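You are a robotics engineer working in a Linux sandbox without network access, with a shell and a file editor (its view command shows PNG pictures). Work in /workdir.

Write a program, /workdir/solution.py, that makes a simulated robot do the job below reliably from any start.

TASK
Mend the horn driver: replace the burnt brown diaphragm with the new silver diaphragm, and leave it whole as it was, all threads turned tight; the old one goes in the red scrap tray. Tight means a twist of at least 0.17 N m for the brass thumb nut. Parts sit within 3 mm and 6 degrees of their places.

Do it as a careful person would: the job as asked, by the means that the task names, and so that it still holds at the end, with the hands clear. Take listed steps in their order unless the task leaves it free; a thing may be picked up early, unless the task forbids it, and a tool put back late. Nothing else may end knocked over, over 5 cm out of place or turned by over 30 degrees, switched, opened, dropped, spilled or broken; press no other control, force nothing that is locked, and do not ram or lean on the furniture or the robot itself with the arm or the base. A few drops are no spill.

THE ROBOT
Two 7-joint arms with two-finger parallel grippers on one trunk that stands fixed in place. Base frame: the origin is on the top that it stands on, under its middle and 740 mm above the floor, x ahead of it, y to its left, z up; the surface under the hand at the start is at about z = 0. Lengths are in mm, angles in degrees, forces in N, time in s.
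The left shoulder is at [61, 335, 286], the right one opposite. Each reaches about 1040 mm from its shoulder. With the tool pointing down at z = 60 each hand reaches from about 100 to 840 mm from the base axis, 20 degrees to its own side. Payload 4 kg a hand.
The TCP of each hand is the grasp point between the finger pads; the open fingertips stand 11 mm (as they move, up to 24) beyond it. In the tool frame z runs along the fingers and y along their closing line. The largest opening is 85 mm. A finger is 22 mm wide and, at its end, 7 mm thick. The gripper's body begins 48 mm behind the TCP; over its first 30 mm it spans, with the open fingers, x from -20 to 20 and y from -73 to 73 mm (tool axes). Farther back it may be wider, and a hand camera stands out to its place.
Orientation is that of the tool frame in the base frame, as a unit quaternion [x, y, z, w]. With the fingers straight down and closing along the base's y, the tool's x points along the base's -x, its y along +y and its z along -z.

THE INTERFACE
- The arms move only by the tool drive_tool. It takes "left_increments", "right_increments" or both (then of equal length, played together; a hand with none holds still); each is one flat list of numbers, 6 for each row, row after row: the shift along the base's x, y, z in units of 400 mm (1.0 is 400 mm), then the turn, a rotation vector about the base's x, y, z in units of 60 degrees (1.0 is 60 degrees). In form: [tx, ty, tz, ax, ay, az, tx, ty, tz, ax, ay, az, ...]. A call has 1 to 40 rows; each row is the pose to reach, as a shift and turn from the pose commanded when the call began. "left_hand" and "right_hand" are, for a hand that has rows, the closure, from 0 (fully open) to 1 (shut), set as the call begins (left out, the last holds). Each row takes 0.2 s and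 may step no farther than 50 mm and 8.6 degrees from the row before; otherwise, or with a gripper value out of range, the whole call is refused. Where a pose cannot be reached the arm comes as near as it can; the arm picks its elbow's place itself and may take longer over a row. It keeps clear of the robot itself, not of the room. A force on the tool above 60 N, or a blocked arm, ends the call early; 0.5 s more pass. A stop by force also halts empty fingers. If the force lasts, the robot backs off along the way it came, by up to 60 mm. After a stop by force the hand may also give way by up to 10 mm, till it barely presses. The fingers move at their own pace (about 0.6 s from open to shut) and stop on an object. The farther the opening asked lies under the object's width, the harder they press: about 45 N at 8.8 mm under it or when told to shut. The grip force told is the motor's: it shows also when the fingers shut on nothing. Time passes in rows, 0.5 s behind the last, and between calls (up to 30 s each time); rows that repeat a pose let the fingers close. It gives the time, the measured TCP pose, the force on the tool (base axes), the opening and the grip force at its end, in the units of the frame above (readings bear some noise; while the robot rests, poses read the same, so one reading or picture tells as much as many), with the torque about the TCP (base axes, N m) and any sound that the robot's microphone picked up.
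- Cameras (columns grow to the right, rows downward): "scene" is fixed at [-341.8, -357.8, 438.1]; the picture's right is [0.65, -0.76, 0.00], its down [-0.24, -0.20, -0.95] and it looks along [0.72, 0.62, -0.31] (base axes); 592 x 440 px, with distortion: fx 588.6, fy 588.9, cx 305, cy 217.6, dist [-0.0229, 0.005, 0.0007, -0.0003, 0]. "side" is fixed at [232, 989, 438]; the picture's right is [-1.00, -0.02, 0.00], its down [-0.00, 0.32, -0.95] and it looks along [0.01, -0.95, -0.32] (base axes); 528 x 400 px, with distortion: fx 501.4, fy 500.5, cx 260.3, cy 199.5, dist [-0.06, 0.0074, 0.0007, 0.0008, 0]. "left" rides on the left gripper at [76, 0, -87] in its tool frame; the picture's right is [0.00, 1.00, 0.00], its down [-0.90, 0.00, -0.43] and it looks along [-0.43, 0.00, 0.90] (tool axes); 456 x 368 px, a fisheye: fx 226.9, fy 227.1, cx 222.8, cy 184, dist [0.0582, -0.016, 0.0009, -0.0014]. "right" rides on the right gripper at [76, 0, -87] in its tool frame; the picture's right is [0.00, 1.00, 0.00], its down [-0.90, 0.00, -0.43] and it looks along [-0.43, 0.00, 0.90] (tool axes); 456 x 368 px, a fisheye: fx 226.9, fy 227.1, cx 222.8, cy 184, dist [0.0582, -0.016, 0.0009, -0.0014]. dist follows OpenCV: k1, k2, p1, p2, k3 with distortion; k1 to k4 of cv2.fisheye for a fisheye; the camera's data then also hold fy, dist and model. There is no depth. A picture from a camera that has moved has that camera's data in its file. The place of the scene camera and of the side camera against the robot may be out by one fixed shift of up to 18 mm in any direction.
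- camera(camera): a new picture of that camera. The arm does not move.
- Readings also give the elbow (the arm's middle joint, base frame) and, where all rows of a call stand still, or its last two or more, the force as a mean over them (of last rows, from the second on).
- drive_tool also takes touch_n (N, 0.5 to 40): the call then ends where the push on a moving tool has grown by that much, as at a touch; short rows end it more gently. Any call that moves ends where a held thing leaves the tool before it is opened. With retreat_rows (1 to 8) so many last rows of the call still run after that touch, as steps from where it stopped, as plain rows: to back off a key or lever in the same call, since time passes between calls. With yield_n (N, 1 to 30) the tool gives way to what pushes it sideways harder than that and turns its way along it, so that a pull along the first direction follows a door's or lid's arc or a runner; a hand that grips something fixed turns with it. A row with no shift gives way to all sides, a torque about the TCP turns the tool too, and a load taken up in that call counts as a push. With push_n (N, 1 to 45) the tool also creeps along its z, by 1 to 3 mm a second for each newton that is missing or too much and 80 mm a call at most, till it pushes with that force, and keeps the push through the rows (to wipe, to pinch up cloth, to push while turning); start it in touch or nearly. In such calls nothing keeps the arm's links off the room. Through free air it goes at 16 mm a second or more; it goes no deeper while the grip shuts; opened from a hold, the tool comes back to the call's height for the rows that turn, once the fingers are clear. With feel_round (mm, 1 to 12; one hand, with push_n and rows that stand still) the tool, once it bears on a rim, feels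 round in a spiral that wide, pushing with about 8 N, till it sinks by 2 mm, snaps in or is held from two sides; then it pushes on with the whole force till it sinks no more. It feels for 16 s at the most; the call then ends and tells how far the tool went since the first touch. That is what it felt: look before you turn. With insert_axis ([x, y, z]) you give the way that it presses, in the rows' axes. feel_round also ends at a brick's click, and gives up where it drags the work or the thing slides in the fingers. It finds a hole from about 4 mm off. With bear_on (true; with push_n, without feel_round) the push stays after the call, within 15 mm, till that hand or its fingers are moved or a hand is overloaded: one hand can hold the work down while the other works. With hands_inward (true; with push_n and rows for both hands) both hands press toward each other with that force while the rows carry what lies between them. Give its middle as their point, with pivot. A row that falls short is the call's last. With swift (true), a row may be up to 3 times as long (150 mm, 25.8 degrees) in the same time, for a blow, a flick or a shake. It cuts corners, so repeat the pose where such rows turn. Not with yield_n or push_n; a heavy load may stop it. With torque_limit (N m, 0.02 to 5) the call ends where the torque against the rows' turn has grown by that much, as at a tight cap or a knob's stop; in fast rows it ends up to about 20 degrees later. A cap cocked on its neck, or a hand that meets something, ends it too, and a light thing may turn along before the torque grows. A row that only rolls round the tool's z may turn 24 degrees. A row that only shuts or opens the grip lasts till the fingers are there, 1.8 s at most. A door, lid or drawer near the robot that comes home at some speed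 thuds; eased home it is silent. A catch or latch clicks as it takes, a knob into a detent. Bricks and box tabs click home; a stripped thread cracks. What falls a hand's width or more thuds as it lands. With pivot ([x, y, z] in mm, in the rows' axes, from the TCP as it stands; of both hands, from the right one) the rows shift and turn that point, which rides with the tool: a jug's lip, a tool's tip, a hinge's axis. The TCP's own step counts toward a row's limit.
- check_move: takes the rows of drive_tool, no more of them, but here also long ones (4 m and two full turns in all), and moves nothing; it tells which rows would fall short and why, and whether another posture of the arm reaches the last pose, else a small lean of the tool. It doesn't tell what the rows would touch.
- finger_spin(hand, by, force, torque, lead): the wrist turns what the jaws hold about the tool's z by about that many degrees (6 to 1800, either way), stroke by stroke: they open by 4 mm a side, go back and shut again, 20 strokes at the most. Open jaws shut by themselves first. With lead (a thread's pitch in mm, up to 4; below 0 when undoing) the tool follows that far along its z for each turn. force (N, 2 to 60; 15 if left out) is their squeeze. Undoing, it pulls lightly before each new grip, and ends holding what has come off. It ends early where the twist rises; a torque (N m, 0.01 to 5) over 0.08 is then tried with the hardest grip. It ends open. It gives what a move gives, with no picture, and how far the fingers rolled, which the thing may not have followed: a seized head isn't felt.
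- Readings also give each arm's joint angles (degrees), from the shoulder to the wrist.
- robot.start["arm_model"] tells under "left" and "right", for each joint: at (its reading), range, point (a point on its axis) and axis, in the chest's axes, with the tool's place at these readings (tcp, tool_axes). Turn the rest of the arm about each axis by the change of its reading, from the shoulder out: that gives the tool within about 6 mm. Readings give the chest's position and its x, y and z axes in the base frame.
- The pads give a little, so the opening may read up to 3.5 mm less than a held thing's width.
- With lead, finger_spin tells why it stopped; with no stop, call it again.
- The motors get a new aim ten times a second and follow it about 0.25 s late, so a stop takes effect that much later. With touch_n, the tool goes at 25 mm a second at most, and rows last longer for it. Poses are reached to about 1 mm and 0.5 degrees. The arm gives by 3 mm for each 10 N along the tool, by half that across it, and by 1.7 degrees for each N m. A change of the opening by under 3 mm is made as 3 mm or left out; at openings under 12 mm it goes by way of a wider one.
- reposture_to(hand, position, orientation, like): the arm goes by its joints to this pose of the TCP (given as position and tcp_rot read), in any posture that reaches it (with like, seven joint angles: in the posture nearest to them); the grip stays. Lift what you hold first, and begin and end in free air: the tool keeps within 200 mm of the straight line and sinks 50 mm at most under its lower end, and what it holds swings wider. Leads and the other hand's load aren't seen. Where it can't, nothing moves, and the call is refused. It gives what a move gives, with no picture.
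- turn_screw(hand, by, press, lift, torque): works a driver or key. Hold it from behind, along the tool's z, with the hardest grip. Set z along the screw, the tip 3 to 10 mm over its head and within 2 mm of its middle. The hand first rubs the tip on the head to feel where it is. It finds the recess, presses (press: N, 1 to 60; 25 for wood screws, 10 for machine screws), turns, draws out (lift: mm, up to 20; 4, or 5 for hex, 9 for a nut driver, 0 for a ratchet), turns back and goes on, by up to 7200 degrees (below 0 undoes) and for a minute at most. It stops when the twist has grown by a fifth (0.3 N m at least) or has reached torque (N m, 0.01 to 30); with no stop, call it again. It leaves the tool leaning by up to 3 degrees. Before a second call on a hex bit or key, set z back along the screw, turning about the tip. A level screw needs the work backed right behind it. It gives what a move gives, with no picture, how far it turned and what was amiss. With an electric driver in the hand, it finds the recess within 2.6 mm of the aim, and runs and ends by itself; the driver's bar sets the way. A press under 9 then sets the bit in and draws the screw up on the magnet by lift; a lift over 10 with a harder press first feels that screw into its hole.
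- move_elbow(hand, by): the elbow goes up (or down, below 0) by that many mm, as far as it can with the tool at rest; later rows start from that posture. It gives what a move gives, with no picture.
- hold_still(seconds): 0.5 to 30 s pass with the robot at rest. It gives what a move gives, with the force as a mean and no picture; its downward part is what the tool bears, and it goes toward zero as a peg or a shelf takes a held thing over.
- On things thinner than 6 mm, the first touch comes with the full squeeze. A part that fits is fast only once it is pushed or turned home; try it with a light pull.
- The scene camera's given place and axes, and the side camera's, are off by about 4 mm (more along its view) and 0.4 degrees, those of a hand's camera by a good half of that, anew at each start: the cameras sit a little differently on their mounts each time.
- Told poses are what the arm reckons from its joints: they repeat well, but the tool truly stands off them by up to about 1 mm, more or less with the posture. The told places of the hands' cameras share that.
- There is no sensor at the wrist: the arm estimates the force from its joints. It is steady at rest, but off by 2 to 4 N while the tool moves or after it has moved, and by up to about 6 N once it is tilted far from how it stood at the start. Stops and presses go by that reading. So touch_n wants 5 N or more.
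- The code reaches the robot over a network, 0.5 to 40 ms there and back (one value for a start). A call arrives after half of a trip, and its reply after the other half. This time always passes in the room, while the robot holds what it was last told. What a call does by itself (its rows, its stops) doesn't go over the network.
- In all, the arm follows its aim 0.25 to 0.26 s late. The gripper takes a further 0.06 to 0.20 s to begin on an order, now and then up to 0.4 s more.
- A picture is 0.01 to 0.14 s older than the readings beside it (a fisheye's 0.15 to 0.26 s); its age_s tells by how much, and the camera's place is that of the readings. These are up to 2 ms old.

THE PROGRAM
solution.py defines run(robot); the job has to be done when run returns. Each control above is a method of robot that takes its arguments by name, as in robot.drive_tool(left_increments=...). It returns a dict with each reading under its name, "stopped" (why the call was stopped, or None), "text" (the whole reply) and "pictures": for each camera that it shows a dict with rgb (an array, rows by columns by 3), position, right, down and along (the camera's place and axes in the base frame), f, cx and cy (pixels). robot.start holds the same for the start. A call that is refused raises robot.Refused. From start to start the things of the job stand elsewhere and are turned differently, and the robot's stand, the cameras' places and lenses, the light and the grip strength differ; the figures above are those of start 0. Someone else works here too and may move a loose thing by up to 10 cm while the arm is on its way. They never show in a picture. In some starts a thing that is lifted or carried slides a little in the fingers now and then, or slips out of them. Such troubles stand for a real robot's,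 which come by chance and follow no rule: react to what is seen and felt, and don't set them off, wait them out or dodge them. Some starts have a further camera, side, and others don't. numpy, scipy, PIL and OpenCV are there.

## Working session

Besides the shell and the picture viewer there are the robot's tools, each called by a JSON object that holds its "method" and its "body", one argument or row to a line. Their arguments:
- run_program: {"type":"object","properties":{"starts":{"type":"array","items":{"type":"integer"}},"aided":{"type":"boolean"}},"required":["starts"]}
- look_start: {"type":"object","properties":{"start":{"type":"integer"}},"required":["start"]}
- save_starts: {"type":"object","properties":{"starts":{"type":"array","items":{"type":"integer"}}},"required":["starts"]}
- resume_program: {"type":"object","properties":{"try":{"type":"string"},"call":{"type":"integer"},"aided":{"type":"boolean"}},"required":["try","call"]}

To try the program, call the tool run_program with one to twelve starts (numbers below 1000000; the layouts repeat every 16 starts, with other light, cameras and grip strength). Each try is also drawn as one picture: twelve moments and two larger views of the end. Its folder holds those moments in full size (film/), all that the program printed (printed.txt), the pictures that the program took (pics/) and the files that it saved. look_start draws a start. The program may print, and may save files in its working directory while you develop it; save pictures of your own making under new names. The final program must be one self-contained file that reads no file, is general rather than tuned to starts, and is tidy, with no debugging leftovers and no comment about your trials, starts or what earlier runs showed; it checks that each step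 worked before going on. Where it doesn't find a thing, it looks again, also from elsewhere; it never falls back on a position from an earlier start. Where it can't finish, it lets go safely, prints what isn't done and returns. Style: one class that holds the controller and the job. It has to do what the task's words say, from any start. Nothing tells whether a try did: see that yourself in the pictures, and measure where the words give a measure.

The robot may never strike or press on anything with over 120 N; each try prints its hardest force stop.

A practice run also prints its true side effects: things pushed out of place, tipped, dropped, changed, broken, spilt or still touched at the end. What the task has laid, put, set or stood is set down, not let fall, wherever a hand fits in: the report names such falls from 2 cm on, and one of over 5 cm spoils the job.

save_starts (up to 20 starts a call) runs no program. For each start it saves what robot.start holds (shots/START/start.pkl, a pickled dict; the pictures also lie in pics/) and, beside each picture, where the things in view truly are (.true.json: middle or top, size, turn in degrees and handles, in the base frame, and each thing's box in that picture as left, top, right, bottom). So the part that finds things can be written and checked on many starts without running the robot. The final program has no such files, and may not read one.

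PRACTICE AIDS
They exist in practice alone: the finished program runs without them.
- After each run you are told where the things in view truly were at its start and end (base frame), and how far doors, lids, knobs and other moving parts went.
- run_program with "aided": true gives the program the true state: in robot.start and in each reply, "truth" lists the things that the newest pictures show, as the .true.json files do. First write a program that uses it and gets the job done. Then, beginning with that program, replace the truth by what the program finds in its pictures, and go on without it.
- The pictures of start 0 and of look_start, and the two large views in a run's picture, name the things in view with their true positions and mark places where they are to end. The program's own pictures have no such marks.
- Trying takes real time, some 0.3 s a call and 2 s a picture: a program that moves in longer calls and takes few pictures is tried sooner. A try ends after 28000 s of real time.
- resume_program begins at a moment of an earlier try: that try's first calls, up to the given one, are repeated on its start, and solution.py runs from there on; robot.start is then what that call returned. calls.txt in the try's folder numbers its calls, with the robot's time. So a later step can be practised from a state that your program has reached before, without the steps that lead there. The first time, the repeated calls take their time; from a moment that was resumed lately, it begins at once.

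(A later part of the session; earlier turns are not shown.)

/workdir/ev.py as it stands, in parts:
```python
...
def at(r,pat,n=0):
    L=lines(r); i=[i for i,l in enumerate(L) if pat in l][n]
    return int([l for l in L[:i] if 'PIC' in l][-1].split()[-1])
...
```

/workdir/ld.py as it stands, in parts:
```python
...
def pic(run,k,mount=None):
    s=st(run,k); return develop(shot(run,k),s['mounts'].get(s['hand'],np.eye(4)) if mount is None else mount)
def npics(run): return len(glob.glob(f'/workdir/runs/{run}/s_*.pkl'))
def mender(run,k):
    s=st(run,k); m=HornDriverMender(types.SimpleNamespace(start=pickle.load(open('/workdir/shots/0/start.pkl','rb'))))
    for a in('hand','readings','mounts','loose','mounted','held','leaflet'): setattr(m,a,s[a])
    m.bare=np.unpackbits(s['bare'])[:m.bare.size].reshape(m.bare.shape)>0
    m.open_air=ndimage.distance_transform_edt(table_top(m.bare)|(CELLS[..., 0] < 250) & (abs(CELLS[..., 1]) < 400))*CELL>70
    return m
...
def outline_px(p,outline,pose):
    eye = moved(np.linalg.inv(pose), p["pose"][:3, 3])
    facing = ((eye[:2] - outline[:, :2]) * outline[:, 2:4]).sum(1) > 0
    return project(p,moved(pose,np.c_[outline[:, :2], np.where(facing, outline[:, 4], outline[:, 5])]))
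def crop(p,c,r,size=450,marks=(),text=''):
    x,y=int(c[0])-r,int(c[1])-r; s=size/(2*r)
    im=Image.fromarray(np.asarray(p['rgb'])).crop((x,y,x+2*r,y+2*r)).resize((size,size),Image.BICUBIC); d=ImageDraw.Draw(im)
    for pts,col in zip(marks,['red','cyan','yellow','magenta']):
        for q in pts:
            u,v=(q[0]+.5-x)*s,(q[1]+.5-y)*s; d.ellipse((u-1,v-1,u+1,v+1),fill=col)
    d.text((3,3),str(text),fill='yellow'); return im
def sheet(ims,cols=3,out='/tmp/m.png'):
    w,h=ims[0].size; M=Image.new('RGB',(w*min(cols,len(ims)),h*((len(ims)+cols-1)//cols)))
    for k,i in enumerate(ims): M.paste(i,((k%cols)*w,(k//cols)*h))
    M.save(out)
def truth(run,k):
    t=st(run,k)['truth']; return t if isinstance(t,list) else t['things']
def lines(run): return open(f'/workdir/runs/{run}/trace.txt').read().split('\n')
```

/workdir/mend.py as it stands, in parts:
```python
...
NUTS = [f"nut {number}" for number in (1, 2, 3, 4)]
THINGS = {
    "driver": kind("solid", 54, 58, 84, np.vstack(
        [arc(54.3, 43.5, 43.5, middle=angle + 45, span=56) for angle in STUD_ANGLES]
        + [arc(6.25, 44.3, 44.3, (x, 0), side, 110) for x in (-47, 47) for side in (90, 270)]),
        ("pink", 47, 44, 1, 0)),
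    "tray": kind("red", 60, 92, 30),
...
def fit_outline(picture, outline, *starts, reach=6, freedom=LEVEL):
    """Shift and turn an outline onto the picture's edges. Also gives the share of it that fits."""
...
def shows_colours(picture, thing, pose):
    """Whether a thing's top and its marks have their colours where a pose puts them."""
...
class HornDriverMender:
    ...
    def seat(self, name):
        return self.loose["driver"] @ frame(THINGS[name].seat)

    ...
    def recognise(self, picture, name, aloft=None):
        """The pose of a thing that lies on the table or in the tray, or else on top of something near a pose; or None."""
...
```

{"method": "run_program", "body": {
  "starts": [80,81,82,83,86,87,88,89,91,92,93,94],
  "aided": true
}}

```text
start 80: the program ran to its end; ended at 4202 s after 1730 calls; force stops 0; side effects: none; picture: runs/021_start80/film.png
truly, at the start (base frame, mm): horn driver magnet middle [191.0, 131.0, 41.0], turned -115.0 degrees; new silver diaphragm middle [354.0, 288.0, 8.0], turned 84.0 degrees; blue clamp ring middle [191.0, 131.0, 61.0], turned -115.0 degrees; black back cover middle [191.0, 131.0, 74.0], turned -115.0 degrees; brass thumb nut middle [206.0, 88.0, 83.0], turned -115.0 degrees; brass thumb nut middle [234.0, 146.0, 83.0], turned -115.0 degrees; brass thumb nut middle [176.0, 174.0, 83.0], turned -115.0 degrees; brass thumb nut middle [148.0, 115.0, 83.0], turned -115.0 degrees; burnt brown diaphragm middle [191.0, 131.0, 51.0], turned -115.0 degrees; red scrap tray top [379.0, -9.0, 4.0], turned -12.0 degrees; red scrap tray middle [379.0, -9.0, 15.0], turned -12.0 degrees; leaflet middle [598.0, 157.0, 133.0], turned -90.0 degrees
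truly, at the end (base frame, mm): horn driver magnet middle [190.0, 132.0, 41.0], turned -116.0 degrees; new silver diaphragm middle [190.0, 132.0, 51.0], turned -116.0 degrees; blue clamp ring middle [190.0, 132.0, 61.0], turned 64.0 degrees; yellow damping pad middle [189.0, 132.0, 67.0], turned 62.0 degrees; black back cover middle [189.0, 131.0, 74.0], turned -116.0 degrees; brass thumb nut middle [205.0, 88.0, 83.0], turned -107.0 degrees; brass thumb nut middle [233.0, 147.0, 83.0], turned -116.0 degrees; brass thumb nut middle [175.0, 175.0, 83.0], turned -111.0 degrees; brass thumb nut middle [146.0, 117.0, 83.0], turned -101.0 degrees; burnt brown diaphragm middle [381.0, -8.0, 12.0], turned -119.0 degrees; red scrap tray top [379.0, -9.0, 4.0], turned -12.0 degrees; red scrap tray middle [379.0, -9.0, 15.0], turned -12.0 degrees; leaflet middle [598.0, 157.0, 133.0], turned -90.0 degrees
DROP ring 67
Hitch in 'take off the ring': the ring is not in the fingers
Hitch in 'take off the ring': the fingers met something at the ring
Hitch in 'take off the ring': the fingers met something at the ring
DROP old diaphragm 96
Hitch in 'put the old diaphragm in the tray': the old diaphragm is not in the fingers
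DROP new diaphragm 121
Hitch in 'fit the new diaphragm': the new diaphragm is not in the fingers
DROP new diaphragm 143
Hitch in 'fit the new diaphragm': the new diaphragm is not in the fingers
CRASH olist()}, **options)
                    ~~~~~~~~~~~~~~~~~~~~~^^^^^^^^^^^^^^^^^^^^^^^^^^^^^^^^^^^^^^^^^^^^^^^^^^^^^^^^^^^^^^^^^^^^^^^^^^^^^^
  File "solution.py", line 1399, in call
    if _t[0] > _CAP[0]: raise TimeoutError("cap")
                        ^^^^^^^^^^^^^^^^^^^^^^^^^
TimeoutError: cap

1731 calls 262 pics 4202s sim 5608s real

start 81: the program ran to its end; ended at 3540 s after 1381 calls; force stops 0; side effects: none; picture: runs/021_start81/film.png
truly, at the start (base frame, mm): horn driver magnet middle [585.0, -108.0, 41.0], turned 66.0 degrees; new silver diaphragm middle [456.0, 37.0, 8.0], turned -20.0 degrees; blue clamp ring middle [585.0, -108.0, 61.0], turned 66.0 degrees; black back cover middle [585.0, -108.0, 74.0], turned 66.0 degrees; brass thumb nut middle [568.0, -65.0, 83.0], turned 66.0 degrees; brass thumb nut middle [542.0, -125.0, 83.0], turned 66.0 degrees; brass thumb nut middle [601.0, -151.0, 83.0], turned 66.0 degrees; brass thumb nut middle [627.0, -91.0, 83.0], turned 66.0 degrees; burnt brown diaphragm middle [585.0, -108.0, 51.0], turned 66.0 degrees; red scrap tray top [979.0, 3.0, 4.0], turned -1.0 degrees; leaflet middle [690.0, 221.0, 133.0], turned -10.0 degrees
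truly, at the end (base frame, mm): horn driver magnet middle [585.0, -107.0, 41.0], turned 66.0 degrees; new silver diaphragm middle [584.0, -108.0, 51.0], turned 66.0 degrees; blue clamp ring middle [584.0, -108.0, 61.0], turned 66.0 degrees; black back cover middle [584.0, -107.0, 74.0], turned 66.0 degrees; brass thumb nut middle [568.0, -65.0, 83.0], turned -49.0 degrees; brass thumb nut middle [542.0, -124.0, 83.0], turned -120.0 degrees; brass thumb nut middle [601.0, -150.0, 83.0], turned -66.0 degrees; brass thumb nut middle [627.0, -91.0, 83.0], turned 70.0 degrees; burnt brown diaphragm middle [987.0, -1.0, 12.0], turned 122.0 degrees; red scrap tray top [979.0, 3.0, 4.0], turned -1.0 degrees
Hitch in 'screw on nut 1': the nut 1 is not in the fingers
Hitch in 'screw on nut 1': the nut 1 is not in the fingers
The horn driver is mended.
1381 calls 212 pics 3540s sim 5746s real

start 82: the program ran to its end; ended at 4203 s after 1868 calls; force stops 0; side effects: none; picture: runs/021_start82/film.png
truly, at the start (base frame, mm): horn driver magnet middle [495.0, -58.0, 41.0], turned -13.0 degrees; new silver diaphragm middle [419.0, 139.0, 8.0], turned -178.0 degrees; blue clamp ring middle [495.0, -58.0, 61.0], turned -13.0 degrees; black back cover middle [495.0, -58.0, 74.0], turned -13.0 degrees; brass thumb nut middle [534.0, -34.0, 83.0], turned -13.0 degrees; brass thumb nut middle [470.0, -19.0, 83.0], turned -13.0 degrees; brass thumb nut middle [456.0, -83.0, 83.0], turned -13.0 degrees; brass thumb nut middle [519.0, -97.0, 83.0], turned -13.0 degrees; burnt brown diaphragm middle [495.0, -58.0, 51.0], turned -13.0 degrees; red scrap tray top [725.0, -15.0, 4.0], turned -26.0 degrees; leaflet middle [578.0, 288.0, 133.0], turned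 -9.0 degrees; red scrap tray middle [725.0, -15.0, 15.0], turned -26.0 degrees
truly, at the end (base frame, mm): horn driver magnet middle [495.0, -58.0, 41.0], turned -13.0 degrees; new silver diaphragm middle [496.0, -58.0, 52.0], turned -13.0 degrees; blue clamp ring middle [403.0, -34.0, 5.0], turned -19.0 degrees; yellow damping pad middle [478.0, 96.0, 7.0], turned -34.0 degrees; black back cover middle [663.0, -195.0, 8.0], turned -90.0 degrees; brass thumb nut middle [596.0, 105.0, 13.0], turned -170.0 degrees; brass thumb nut middle [346.0, -33.0, 13.0], turned 168.0 degrees; brass thumb nut middle [423.0, -188.0, 13.0], turned 159.0 degrees; brass thumb nut middle [508.0, -200.0, 13.0], turned -31.0 degrees; burnt brown diaphragm middle [728.0, -13.0, 12.0], turned 30.0 degrees; red scrap tray top [725.0, -15.0, 4.0], turned -26.0 degrees; leaflet middle [578.0, 288.0, 133.0], turned -9.0 degrees; red scrap tray middle [725.0, -15.0, 15.0], turned -26.0 degrees
DROP ring 75
Hitch in 'take off the ring': the ring is not in the fingers
DROP old diaphragm 85
Hitch in 'put the old diaphragm in the tray': the old diaphragm is not in the fingers
Hitch in 'put the old diaphragm in the tray': the old diaphragm is nowhere to be seen
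Hitch in 'put the old diaphragm in the tray': the old diaphragm is nowhere to be seen
Hitch in 'fit the ring': the ring can't be made out well enough
Hitch in 'fit the ring': the ring can't be made out well enough
CRASH gs = getattr(self.robot, control)(hand=self.hand, **arguments)
                    ~~~~~~~~~~~~~~~~~~~~~~~~~~~~^^^^^^^^^^^^^^^^^^^^^^^^^^^^^
  File "solution.py", line 1399, in call
    if _t[0] > _CAP[0]: raise TimeoutError("cap")
                        ^^^^^^^^^^^^^^^^^^^^^^^^^
TimeoutError: cap

1869 calls 420 pics 4202s sim 4275s real

start 83: the program ran to its end; ended at 3900 s after 1880 calls; force stops 0; side effects: none; picture: runs/021_start83/film.png
truly, at the start (base frame, mm): horn driver magnet middle [317.0, 122.0, 41.0], turned -125.0 degrees; new silver diaphragm middle [344.0, 364.0, 8.0], turned -143.0 degrees; blue clamp ring middle [317.0, 122.0, 61.0], turned -125.0 degrees; black back cover middle [317.0, 122.0, 74.0], turned -125.0 degrees; brass thumb nut middle [325.0, 77.0, 83.0], turned -125.0 degrees; brass thumb nut middle [362.0, 130.0, 83.0], turned -125.0 degrees; brass thumb nut middle [309.0, 167.0, 83.0], turned -125.0 degrees; brass thumb nut middle [272.0, 114.0, 83.0], turned -125.0 degrees; burnt brown diaphragm middle [317.0, 122.0, 51.0], turned -125.0 degrees; red scrap tray top [302.0, -108.0, 4.0], turned -95.0 degrees; leaflet middle [588.0, 348.0, 133.0], turned -98.0 degrees; red scrap tray middle [302.0, -108.0, 15.0], turned -95.0 degrees
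truly, at the end (base frame, mm): horn driver magnet middle [317.0, 122.0, 41.0], turned -125.0 degrees; new silver diaphragm middle [317.0, 123.0, 52.0], turned -125.0 degrees; blue clamp ring middle [317.0, 122.0, 62.0], turned 145.0 degrees; black back cover middle [317.0, 121.0, 79.0], turned 55.0 degrees; brass thumb nut middle [325.0, 77.0, 84.0], turned -4.0 degrees; brass thumb nut middle [536.0, 8.0, 13.0], turned 159.0 degrees; brass thumb nut middle [175.0, 187.0, 11.0], turned -169.0 degrees; brass thumb nut middle [480.0, -85.0, 13.0], turned 160.0 degrees; burnt brown diaphragm middle [303.0, -107.0, 12.0], turned -150.0 degrees; red scrap tray top [302.0, -108.0, 4.0], turned -95.0 degrees
DROP cover 70
Hitch in 'take off the cover': the cover is not in the fingers
DROP ring 101
Hitch in 'fit the ring': the ring is not in the fingers
DROP ring 126
Hitch in 'fit the ring': the ring is not in the fingers
DROP ring 146
Hitch in 'fit the ring': the ring is not in the fingers
Hitch in 'fit the pad': the pad doesn't sit in its place
Hitch in 'screw on nut 1': the nut 1 has slid in the fingers
Hitch in 'screw on nut 2': nut 2 hasn't taken its thread
Hitch in 'screw on nut 2': nut 2 doesn't come off
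Hitch in 'screw on nut 2': nut 2 doesn't come off
Hitch in 'screw on nut 2': nut 2 doesn't come off
Hitch in 'screw on nut 2': nut 2 doesn't come off
Hitch in 'screw on nut 2': nut 2 doesn't come off
Hitch in 'screw on nut 2': nut 2 doesn't come off
Hitch in 'screw on nut 2': nut 2 doesn't come off
Not done: screw on nut 2; screw on nut 3; screw on nut 4; tighten the nuts.
1880 calls 312 pics 3900s sim 5168s real

start 86: the program ran to its end; ended at 2276 s after 861 calls; force stops 0; side effects: none; picture: runs/021_start86/film.png
truly, at the start (base frame, mm): horn driver magnet middle [243.0, 109.0, 41.0], turned 136.0 degrees; new silver diaphragm middle [412.0, 304.0, 8.0], turned 30.0 degrees; blue clamp ring middle [243.0, 109.0, 61.0], turned 136.0 degrees; black back cover middle [243.0, 109.0, 74.0], turned 136.0 degrees; brass thumb nut middle [197.0, 108.0, 83.0], turned 136.0 degrees; brass thumb nut middle [244.0, 63.0, 83.0], turned 136.0 degrees; brass thumb nut middle [289.0, 110.0, 83.0], turned 136.0 degrees; brass thumb nut middle [242.0, 155.0, 83.0], turned 136.0 degrees; burnt brown diaphragm middle [243.0, 109.0, 51.0], turned 136.0 degrees; red scrap tray top [39.0, -148.0, 4.0], turned -137.0 degrees; leaflet middle [529.0, -33.0, 133.0], turned -156.0 degrees
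truly, at the end (base frame, mm): horn driver magnet middle [243.0, 109.0, 41.0], turned 136.0 degrees; new silver diaphragm middle [243.0, 109.0, 52.0], turned 137.0 degrees; blue clamp ring middle [244.0, 50.0, 44.0], turned 20.0 degrees; yellow damping pad middle [227.0, -401.0, 21.0], turned -66.0 degrees; black back cover middle [352.0, 202.0, 8.0], turned 156.0 degrees; brass thumb nut middle [410.0, 124.0, 13.0], turned -29.0 degrees; brass thumb nut middle [480.0, 128.0, 13.0], turned -40.0 degrees; brass thumb nut middle [255.0, 249.0, 13.0], turned -60.0 degrees; brass thumb nut middle [475.0, 216.0, 13.0], turned -51.0 degrees; burnt brown diaphragm middle [38.0, -148.0, 12.0], turned 60.0 degrees; red scrap tray top [39.0, -148.0, 4.0], turned -137.0 degrees
DROP ring 67
Hitch in 'take off the ring': the ring is not in the fingers
DROP ring 106
Hitch in 'fit the ring': the ring is not in the fingers
DROP ring 113
Hitch in 'fit the ring': the ring is not in the fingers
Hitch in 'fit the ring': the fingers met something at the ring
Hitch in 'fit the ring': the fingers met something at the ring
Hitch in 'fit the ring': the fingers met something at the ring
Hitch in 'fit the ring': the fingers met something at the ring
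Hitch in 'fit the ring': the fingers met something at the ring
Hitch in 'fit the ring': the fingers met something at the ring
Not done: fit the ring; fit the pad; fit the cover; screw on nut 1; screw on nut 2; screw on nut 3; screw on nut 4; tighten the nuts.
861 calls 137 pics 2276s sim 2945s real

start 87: the program ran to its end; ended at 4200 s after 1746 calls; force stops 0; side effects: none; picture: runs/021_start87/film.png
truly, at the start (base frame, mm): horn driver magnet middle [304.0, 117.0, 41.0], turned -113.0 degrees; new silver diaphragm middle [206.0, 315.0, 8.0], turned 97.0 degrees; blue clamp ring middle [304.0, 117.0, 61.0], turned -113.0 degrees; black back cover middle [304.0, 117.0, 74.0], turned -113.0 degrees; brass thumb nut middle [321.0, 75.0, 83.0], turned -113.0 degrees; brass thumb nut middle [346.0, 134.0, 83.0], turned -113.0 degrees; brass thumb nut middle [286.0, 160.0, 83.0], turned -113.0 degrees; brass thumb nut middle [261.0, 100.0, 83.0], turned -113.0 degrees; burnt brown diaphragm middle [304.0, 117.0, 51.0], turned -113.0 degrees; red scrap tray top [277.0, -125.0, 4.0], turned -88.0 degrees; leaflet middle [572.0, 273.0, 133.0], turned -101.0 degrees; red scrap tray middle [277.0, -125.0, 15.0], turned -88.0 degrees
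truly, at the end (base frame, mm): horn driver magnet middle [302.0, 113.0, 41.0], turned -114.0 degrees; new silver diaphragm middle [303.0, 113.0, 51.0], turned -114.0 degrees; blue clamp ring middle [303.0, 113.0, 61.0], turned 66.0 degrees; black back cover middle [303.0, 113.0, 74.0], turned -114.0 degrees; brass thumb nut middle [319.0, 70.0, 83.0], turned 71.0 degrees; brass thumb nut middle [345.0, 130.0, 83.0], turned -123.0 degrees; brass thumb nut middle [285.0, 156.0, 83.0], turned -121.0 degrees; brass thumb nut middle [259.0, 96.0, 83.0], turned -105.0 degrees; burnt brown diaphragm middle [279.0, -125.0, 12.0], turned -149.0 degrees; red scrap tray top [277.0, -126.0, 4.0], turned -87.0 degrees; red scrap tray middle [277.0, -126.0, 15.0], turned -87.0 degrees; leaflet middle [572.0, 273.0, 133.0], turned -101.0 degrees
DROP ring 75
Hitch in 'take off the ring': the ring is not in the fingers
Hitch in 'take off the ring': the fingers met something at the ring
Hitch in 'take off the ring': the fingers met something at the ring
DROP new diaphragm 110
Hitch in 'fit the new diaphragm': the new diaphragm is not in the fingers
DROP new diaphragm 121
Hitch in 'fit the new diaphragm': the new diaphragm is not in the fingers
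DROP new diaphragm 136
Hitch in 'fit the new diaphragm': the new diaphragm is not in the fingers
CRASH olist()}, **options)
                    ~~~~~~~~~~~~~~~~~~~~~^^^^^^^^^^^^^^^^^^^^^^^^^^^^^^^^^^^^^^^^^^^^^^^^^^^^^^^^^^^^^^^^^^^^^^^^^^^^^^
  File "solution.py", line 1399, in call
    if _t[0] > _CAP[0]: raise TimeoutError("cap")
                        ^^^^^^^^^^^^^^^^^^^^^^^^^
TimeoutError: cap

1747 calls 239 pics 4200s sim 5517s real

start 88: the program ran to its end; ended at 3407 s after 1304 calls; force stops 0; side effects: none; picture: runs/021_start88/film.png
truly, at the start (base frame, mm): horn driver magnet middle [564.0, -61.0, 41.0], turned -34.0 degrees; new silver diaphragm middle [265.0, -120.0, 8.0], turned -149.0 degrees; blue clamp ring middle [564.0, -61.0, 61.0], turned -34.0 degrees; black back cover middle [564.0, -61.0, 74.0], turned -34.0 degrees; brass thumb nut middle [609.0, -52.0, 83.0], turned -34.0 degrees; brass thumb nut middle [556.0, -16.0, 83.0], turned -34.0 degrees; brass thumb nut middle [519.0, -69.0, 83.0], turned -34.0 degrees; brass thumb nut middle [573.0, -106.0, 83.0], turned -34.0 degrees; burnt brown diaphragm middle [564.0, -61.0, 51.0], turned -34.0 degrees; red scrap tray top [853.0, -70.0, 4.0], turned -1.0 degrees; leaflet middle [405.0, 223.0, 133.0], turned 4.0 degrees
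truly, at the end (base frame, mm): horn driver magnet middle [565.0, -61.0, 41.0], turned -34.0 degrees; new silver diaphragm middle [564.0, -60.0, 51.0], turned -35.0 degrees; blue clamp ring middle [564.0, -61.0, 61.0], turned -124.0 degrees; yellow damping pad middle [565.0, -61.0, 67.0], turned -94.0 degrees; black back cover middle [565.0, -60.0, 74.0], turned -34.0 degrees; brass thumb nut middle [610.0, -52.0, 83.0], turned -62.0 degrees; brass thumb nut middle [556.0, -16.0, 83.0], turned 138.0 degrees; brass thumb nut middle [519.0, -69.0, 83.0], turned -80.0 degrees; brass thumb nut middle [573.0, -106.0, 83.0], turned 65.0 degrees; burnt brown diaphragm middle [859.0, -68.0, 12.0], turned -32.0 degrees; red scrap tray top [853.0, -70.0, 4.0], turned -1.0 degrees
DROP ring 99
Hitch in 'fit the ring': the ring is not in the fingers
The horn driver is mended.
1304 calls 191 pics 3407s sim 5057s real

start 89: the program ran to its end; ended at 4150 s after 1733 calls; force stops 0; side effects: none; picture: runs/021_start89/film.png
truly, at the start (base frame, mm): horn driver magnet middle [600.0, -16.0, 41.0], turned 40.0 degrees; new silver diaphragm middle [759.0, -20.0, 8.0], turned -41.0 degrees; blue clamp ring middle [600.0, -16.0, 61.0], turned 40.0 degrees; black back cover middle [600.0, -16.0, 74.0], turned 40.0 degrees; brass thumb nut middle [604.0, 30.0, 83.0], turned 40.0 degrees; brass thumb nut middle [554.0, -11.0, 83.0], turned 40.0 degrees; brass thumb nut middle [595.0, -61.0, 83.0], turned 40.0 degrees; brass thumb nut middle [645.0, -20.0, 83.0], turned 40.0 degrees; burnt brown diaphragm middle [600.0, -16.0, 51.0], turned 40.0 degrees; red scrap tray top [978.0, 24.0, 4.0], turned 4.0 degrees; leaflet middle [640.0, 308.0, 133.0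], turned 9.0 degrees
truly, at the end (base frame, mm): horn driver magnet middle [600.0, -16.0, 41.0], turned 38.0 degrees; new silver diaphragm middle [600.0, -15.0, 51.0], turned 38.0 degrees; blue clamp ring middle [600.0, -16.0, 61.0], turned 38.0 degrees; black back cover middle [600.0, -15.0, 74.0], turned 38.0 degrees; brass thumb nut middle [605.0, 30.0, 83.0], turned 54.0 degrees; brass thumb nut middle [554.0, -10.0, 83.0], turned 34.0 degrees; brass thumb nut middle [594.0, -61.0, 83.0], turned -94.0 degrees; brass thumb nut middle [645.0, -21.0, 83.0], turned 17.0 degrees; burnt brown diaphragm middle [988.0, 20.0, 12.0], turned 125.0 degrees; red scrap tray top [978.0, 23.0, 4.0], turned 4.0 degrees
Hitch in 'tighten the nuts': the nuts don't hold the cover down evenly
Hitch in 'tighten the nuts': the nuts don't hold the cover down evenly
The horn driver is mended.
1733 calls 237 pics 4150s sim 5864s real

start 91: the program ran to its end; ended at 4201 s after 1689 calls; force stops 0; side effects: hd nut3 is still touched; picture: runs/021_start91/film.png
truly, at the start (base frame, mm): horn driver magnet middle [582.0, 12.0, 41.0], turned -41.0 degrees; new silver diaphragm middle [356.0, -81.0, 8.0], turned 39.0 degrees; blue clamp ring middle [582.0, 12.0, 61.0], turned -41.0 degrees; black back cover middle [582.0, 12.0, 74.0], turned -41.0 degrees; brass thumb nut middle [627.0, 15.0, 83.0], turned -41.0 degrees; brass thumb nut middle [578.0, 58.0, 83.0], turned -41.0 degrees; brass thumb nut middle [536.0, 8.0, 83.0], turned -41.0 degrees; brass thumb nut middle [585.0, -34.0, 83.0], turned -41.0 degrees; burnt brown diaphragm middle [582.0, 12.0, 51.0], turned -41.0 degrees; red scrap tray top [864.0, -58.0, 4.0], turned -5.0 degrees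; leaflet middle [565.0, 285.0, 133.0], turned -16.0 degrees
truly, at the end (base frame, mm): horn driver magnet middle [582.0, 12.0, 41.0], turned -42.0 degrees; new silver diaphragm middle [582.0, 11.0, 51.0], turned -42.0 degrees; blue clamp ring middle [582.0, 11.0, 61.0], turned -131.0 degrees; black back cover middle [581.0, 12.0, 74.0], turned -42.0 degrees; brass thumb nut middle [628.0, 15.0, 83.0], turned 117.0 degrees; brass thumb nut middle [579.0, 58.0, 83.0], turned -14.0 degrees; brass thumb nut middle [536.0, 9.0, 83.0], turned 127.0 degrees; brass thumb nut middle [584.0, -34.0, 83.0], turned 116.0 degrees; burnt brown diaphragm middle [871.0, -57.0, 12.0], turned 1.0 degrees; red scrap tray top [864.0, -58.0, 4.0], turned -5.0 degrees; red scrap tray middle [864.0, -58.0, 15.0], turned -5.0 degrees; leaflet middle [565.0, 285.0, 133.0], turned -16.0 degrees
DROP old diaphragm 80
Hitch in 'put the old diaphragm in the tray': the old diaphragm is not in the fingers
DROP old diaphragm 94
Hitch in 'put the old diaphragm in the tray': the old diaphragm is not in the fingers
DROP new diaphragm 122
Hitch in 'fit the new diaphragm': the new diaphragm is not in the fingers
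DROP new diaphragm 138
Hitch in 'fit the new diaphragm': the new diaphragm is not in the fingers
Hitch in 'fit the new diaphragm': the new diaphragm can't be made out well enough
Hitch in 'fit the new diaphragm': the new diaphragm can't be made out well enough
Hitch in 'fit the new diaphragm': the new diaphragm can't be made out well enough
Hitch in 'fit the ring': the ring is not in the fingers
CRASH olist()}, **options)
                    ~~~~~~~~~~~~~~~~~~~~~^^^^^^^^^^^^^^^^^^^^^^^^^^^^^^^^^^^^^^^^^^^^^^^^^^^^^^^^^^^^^^^^^^^^^^^^^^^^^^
  File "solution.py", line 1399, in call
    if _t[0] > _CAP[0]: raise TimeoutError("cap")
                        ^^^^^^^^^^^^^^^^^^^^^^^^^
TimeoutError: cap

1690 calls 287 pics 4201s sim 5882s real

start 92: the program ran to its end; ended at 4201 s after 1782 calls; force stops 0; side effects: hd nut2 is still touched; picture: runs/021_start92/film.png
truly, at the start (base frame, mm): horn driver magnet middle [535.0, -233.0, 41.0], turned -30.0 degrees; new silver diaphragm middle [595.0, -52.0, 8.0], turned 84.0 degrees; blue clamp ring middle [535.0, -233.0, 61.0], turned -30.0 degrees; black back cover middle [535.0, -233.0, 74.0], turned -30.0 degrees; brass thumb nut middle [579.0, -220.0, 83.0], turned -30.0 degrees; brass thumb nut middle [523.0, -188.0, 83.0], turned -30.0 degrees; brass thumb nut middle [490.0, -245.0, 83.0], turned -30.0 degrees; brass thumb nut middle [547.0, -277.0, 83.0], turned -30.0 degrees; burnt brown diaphragm middle [535.0, -233.0, 51.0], turned -30.0 degrees; red scrap tray top [910.0, -149.0, 4.0], turned -6.0 degrees; leaflet middle [680.0, 217.0, 133.0], turned 0.0 degrees
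truly, at the end (base frame, mm): horn driver magnet middle [532.0, -238.0, 41.0], turned -33.0 degrees; new silver diaphragm middle [533.0, -238.0, 51.0], turned -34.0 degrees; blue clamp ring middle [532.0, -238.0, 61.0], turned -34.0 degrees; black back cover middle [533.0, -238.0, 74.0], turned -34.0 degrees; brass thumb nut middle [577.0, -228.0, 83.0], turned 141.0 degrees; brass thumb nut middle [523.0, -193.0, 83.0], turned 94.0 degrees; brass thumb nut middle [487.0, -247.0, 83.0], turned 158.0 degrees; brass thumb nut middle [541.0, -283.0, 83.0], turned 148.0 degrees; burnt brown diaphragm middle [917.0, -148.0, 12.0], turned -1.0 degrees; red scrap tray top [910.0, -149.0, 4.0], turned -6.0 degrees; red scrap tray middle [910.0, -149.0, 15.0], turned -6.0 degrees
Hitch in 'tighten the nuts': the nuts don't hold the cover down evenly
Hitch in 'tighten the nuts': the nuts don't hold the cover down evenly
Hitch in 'tighten the nuts': the nuts don't hold the cover down evenly
CRASH olist()}, **options)
                    ~~~~~~~~~~~~~~~~~~~~~^^^^^^^^^^^^^^^^^^^^^^^^^^^^^^^^^^^^^^^^^^^^^^^^^^^^^^^^^^^^^^^^^^^^^^^^^^^^^^
  File "solution.py", line 1399, in call
    if _t[0] > _CAP[0]: raise TimeoutError("cap")
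                        ^^^^^^^^^^^^^^^^^^^^^^^^^
TimeoutError: cap

1783 calls 232 pics 4201s sim 6134s real

start 93: the program ran to its end; ended at 3547 s after 1423 calls; force stops 0; side effects: none; picture: runs/021_start93/film.png
truly, at the start (base frame, mm): horn driver magnet middle [521.0, 125.0, 41.0], turned 53.0 degrees; new silver diaphragm middle [604.0, -107.0, 8.0], turned -5.0 degrees; blue clamp ring middle [521.0, 125.0, 61.0], turned 53.0 degrees; black back cover middle [521.0, 125.0, 74.0], turned 53.0 degrees; brass thumb nut middle [514.0, 171.0, 83.0], turned 53.0 degrees; brass thumb nut middle [475.0, 119.0, 83.0], turned 53.0 degrees; brass thumb nut middle [527.0, 80.0, 83.0], turned 53.0 degrees; brass thumb nut middle [566.0, 131.0, 83.0], turned 53.0 degrees; burnt brown diaphragm middle [521.0, 125.0, 51.0], turned 53.0 degrees; red scrap tray top [711.0, 154.0, 4.0], turned -173.0 degrees; leaflet middle [472.0, 362.0, 133.0], turned 16.0 degrees; red scrap tray middle [711.0, 154.0, 15.0], turned -173.0 degrees
truly, at the end (base frame, mm): horn driver magnet middle [521.0, 125.0, 41.0], turned 52.0 degrees; new silver diaphragm middle [521.0, 125.0, 51.0], turned 52.0 degrees; blue clamp ring middle [521.0, 124.0, 61.0], turned 52.0 degrees; black back cover middle [521.0, 125.0, 74.0], turned 52.0 degrees; brass thumb nut middle [516.0, 171.0, 83.0], turned -91.0 degrees; brass thumb nut middle [475.0, 120.0, 83.0], turned -14.0 degrees; brass thumb nut middle [526.0, 80.0, 83.0], turned -19.0 degrees; brass thumb nut middle [567.0, 131.0, 83.0], turned 84.0 degrees; burnt brown diaphragm middle [714.0, 153.0, 12.0], turned 0.0 degrees; red scrap tray top [711.0, 154.0, 4.0], turned -173.0 degrees
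DROP old diaphragm 80
Hitch in 'put the old diaphragm in the tray': the old diaphragm is not in the fingers
DROP new diaphragm 93
Hitch in 'fit the new diaphragm': the new diaphragm is not in the fingers
DROP new diaphragm 109
Hitch in 'fit the new diaphragm': the new diaphragm is not in the fingers
The horn driver is mended.
1423 calls 210 pics 3547s sim 5112s real

start 94: the program ran to its end; ended at 3394 s after 1284 calls; force stops 0; side effects: none; picture: runs/021_start94/film.png
truly, at the start (base frame, mm): horn driver magnet middle [627.0, 50.0, 41.0], turned 12.0 degrees; new silver diaphragm middle [580.0, -186.0, 8.0], turned -150.0 degrees; blue clamp ring middle [627.0, 50.0, 61.0], turned 12.0 degrees; black back cover middle [627.0, 50.0, 74.0], turned 12.0 degrees; brass thumb nut middle [652.0, 88.0, 83.0], turned 12.0 degrees; brass thumb nut middle [588.0, 75.0, 83.0], turned 12.0 degrees; brass thumb nut middle [601.0, 11.0, 83.0], turned 12.0 degrees; brass thumb nut middle [665.0, 25.0, 83.0], turned 12.0 degrees; burnt brown diaphragm middle [627.0, 50.0, 51.0], turned 12.0 degrees; red scrap tray top [943.0, -61.0, 4.0], turned -2.0 degrees; leaflet middle [584.0, 250.0, 133.0], turned 0.0 degrees
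truly, at the end (base frame, mm): horn driver magnet middle [627.0, 50.0, 41.0], turned 11.0 degrees; new silver diaphragm middle [628.0, 50.0, 51.0], turned 12.0 degrees; blue clamp ring middle [627.0, 50.0, 61.0], turned 11.0 degrees; black back cover middle [628.0, 50.0, 74.0], turned 11.0 degrees; brass thumb nut middle [652.0, 88.0, 83.0], turned -13.0 degrees; brass thumb nut middle [589.0, 75.0, 83.0], turned 2.0 degrees; brass thumb nut middle [601.0, 12.0, 83.0], turned -32.0 degrees; brass thumb nut middle [665.0, 24.0, 83.0], turned -34.0 degrees; burnt brown diaphragm middle [950.0, -57.0, 12.0], turned 29.0 degrees; red scrap tray top [943.0, -61.0, 4.0], turned -2.0 degrees
The horn driver is mended.
1284 calls 191 pics 3394s sim 4967s real
```

```bash
cd /workdir && cat > t34.py <<'E'
from ev import *
ims=[]
for s in (89,92,81,88,93,94):
    r=f'021_start{s}'; L=lines(r)
    for i in [i for i,l in enumerate(L) if '> is_seated (cover, nut' in l]:
        k=int([x for x in L[i:i+30] if 'PIC' in x][0].split()[-1]); m=mender(r,k); p=pic(r,k); m.loose['driver']=m.recognise(p,'driver'); o=[]; M=[]
        for n in ['cover']+NUTS:
            T=THINGS[n]; pose,share=fit_outline(p,T.outline,m.seat(n),reach=3); M.append(outline_px(p,T.outline,pose))
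            o.append(f"{np.linalg.norm((pose-m.seat(n))[:3,3]):.1f}mm s{share:.2f} c{int(shows_colours(p,T,pose))}")
        print(s,k,' | '.join(o))
        if s in(89,92) and len(ims)<(1 if s==89 else 2): ims.append(crop(p,(228,100),120,600,[np.vstack(M)],s))
sheet(ims)
for s in (87,92,89,80,91):
    r=f'021_start{s}'; o=[]; last=None
    for k in range(1,npics(r)+1):
        D=[t for t in truth(r,k) if 'magnet' in t['name']]
        if D:
            v=np.r_[D[0]['centre'][:2],D[0]['yaw']]
            if last is None or abs(v-last).max()>0.9: o.append(f"{k}:{v.astype(int)}"); last=v
    print(s,'tighten from',at(r,'> tighten'),*o)
E
timeout 500 python t34.py
```

```text
89 187 0.7mm s0.57 c1 | 0.5mm s0.75 c1 | 0.5mm s0.93 c0 | 0.5mm s0.85 c1 | 0.2mm s0.75 c1
89 212 0.6mm s0.54 c1 | 0.5mm s0.69 c1 | 0.6mm s0.90 c0 | 0.6mm s0.83 c1 | 0.4mm s0.63 c1
89 237 0.7mm s0.57 c1 | 0.8mm s0.63 c1 | 0.6mm s0.86 c1 | 0.8mm s0.85 c1 | 0.3mm s0.74 c1
92 170 0.5mm s0.48 c1 | 0.3mm s0.30 c0 | 0.4mm s0.77 c1 | 0.4mm s0.69 c1 | 0.6mm s0.88 c1
92 195 0.5mm s0.50 c1 | 0.5mm s0.31 c0 | 0.3mm s0.81 c1 | 0.2mm s0.68 c1 | 0.7mm s0.90 c1
92 220 0.5mm s0.51 c1 | 0.4mm s0.30 c0 | 0.3mm s0.81 c1 | 0.4mm s0.79 c1 | 0.6mm s0.93 c1
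81 212 0.7mm s0.56 c1 | 0.3mm s0.68 c1 | 0.5mm s0.85 c1 | 0.3mm s0.72 c1 | 0.2mm s0.40 c1
88 191 0.5mm s0.42 c1 | 0.3mm s0.46 c1 | 0.4mm s0.83 c1 | 0.2mm s0.63 c1 | 0.5mm s0.88 c1
93 210 0.5mm s0.54 c1 | 0.8mm s0.67 c1 | 0.5mm s0.93 c1 | 0.7mm s0.86 c1 | 0.4mm s0.86 c1
94 191 0.8mm s0.47 c1 | 0.4mm s0.72 c1 | 0.4mm s0.90 c1 | 0.4mm s0.65 c1 | 0.1mm s0.40 c1
87 tighten from 195 1:[ 304  117 -113] 89:[ 302  113 -113] 238:[ 302  113 -114]
92 tighten from 133 1:[ 535 -233  -30] 22:[ 535 -232  -30] 24:[ 535 -232  -29] 116:[ 532 -238  -31] 162:[ 532 -238  -32] 195:[ 532 -238  -33]
89 tighten from 146 1:[600 -16  40] 44:[600 -15  40] 46:[599 -15  40] 54:[600 -15  40] 129:[600 -16  40] 153:[600 -15  40] 167:[600 -16  40] 177:[600 -16  39] 185:[600 -15  39] 198:[600 -16  39] 208:[600 -16  38]
80 tighten from 220 1:[ 191  131 -115] 22:[ 191  131 -116] 34:[ 191  131 -115] 89:[ 190  131 -115] 203:[ 189  131 -115] 213:[ 190  131 -115] 251:[ 189  131 -115] 253:[ 189  131 -116] 261:[ 190  132 -116]
91 tighten from 247 1:[582  12 -41] 284:[582  12 -42]
```

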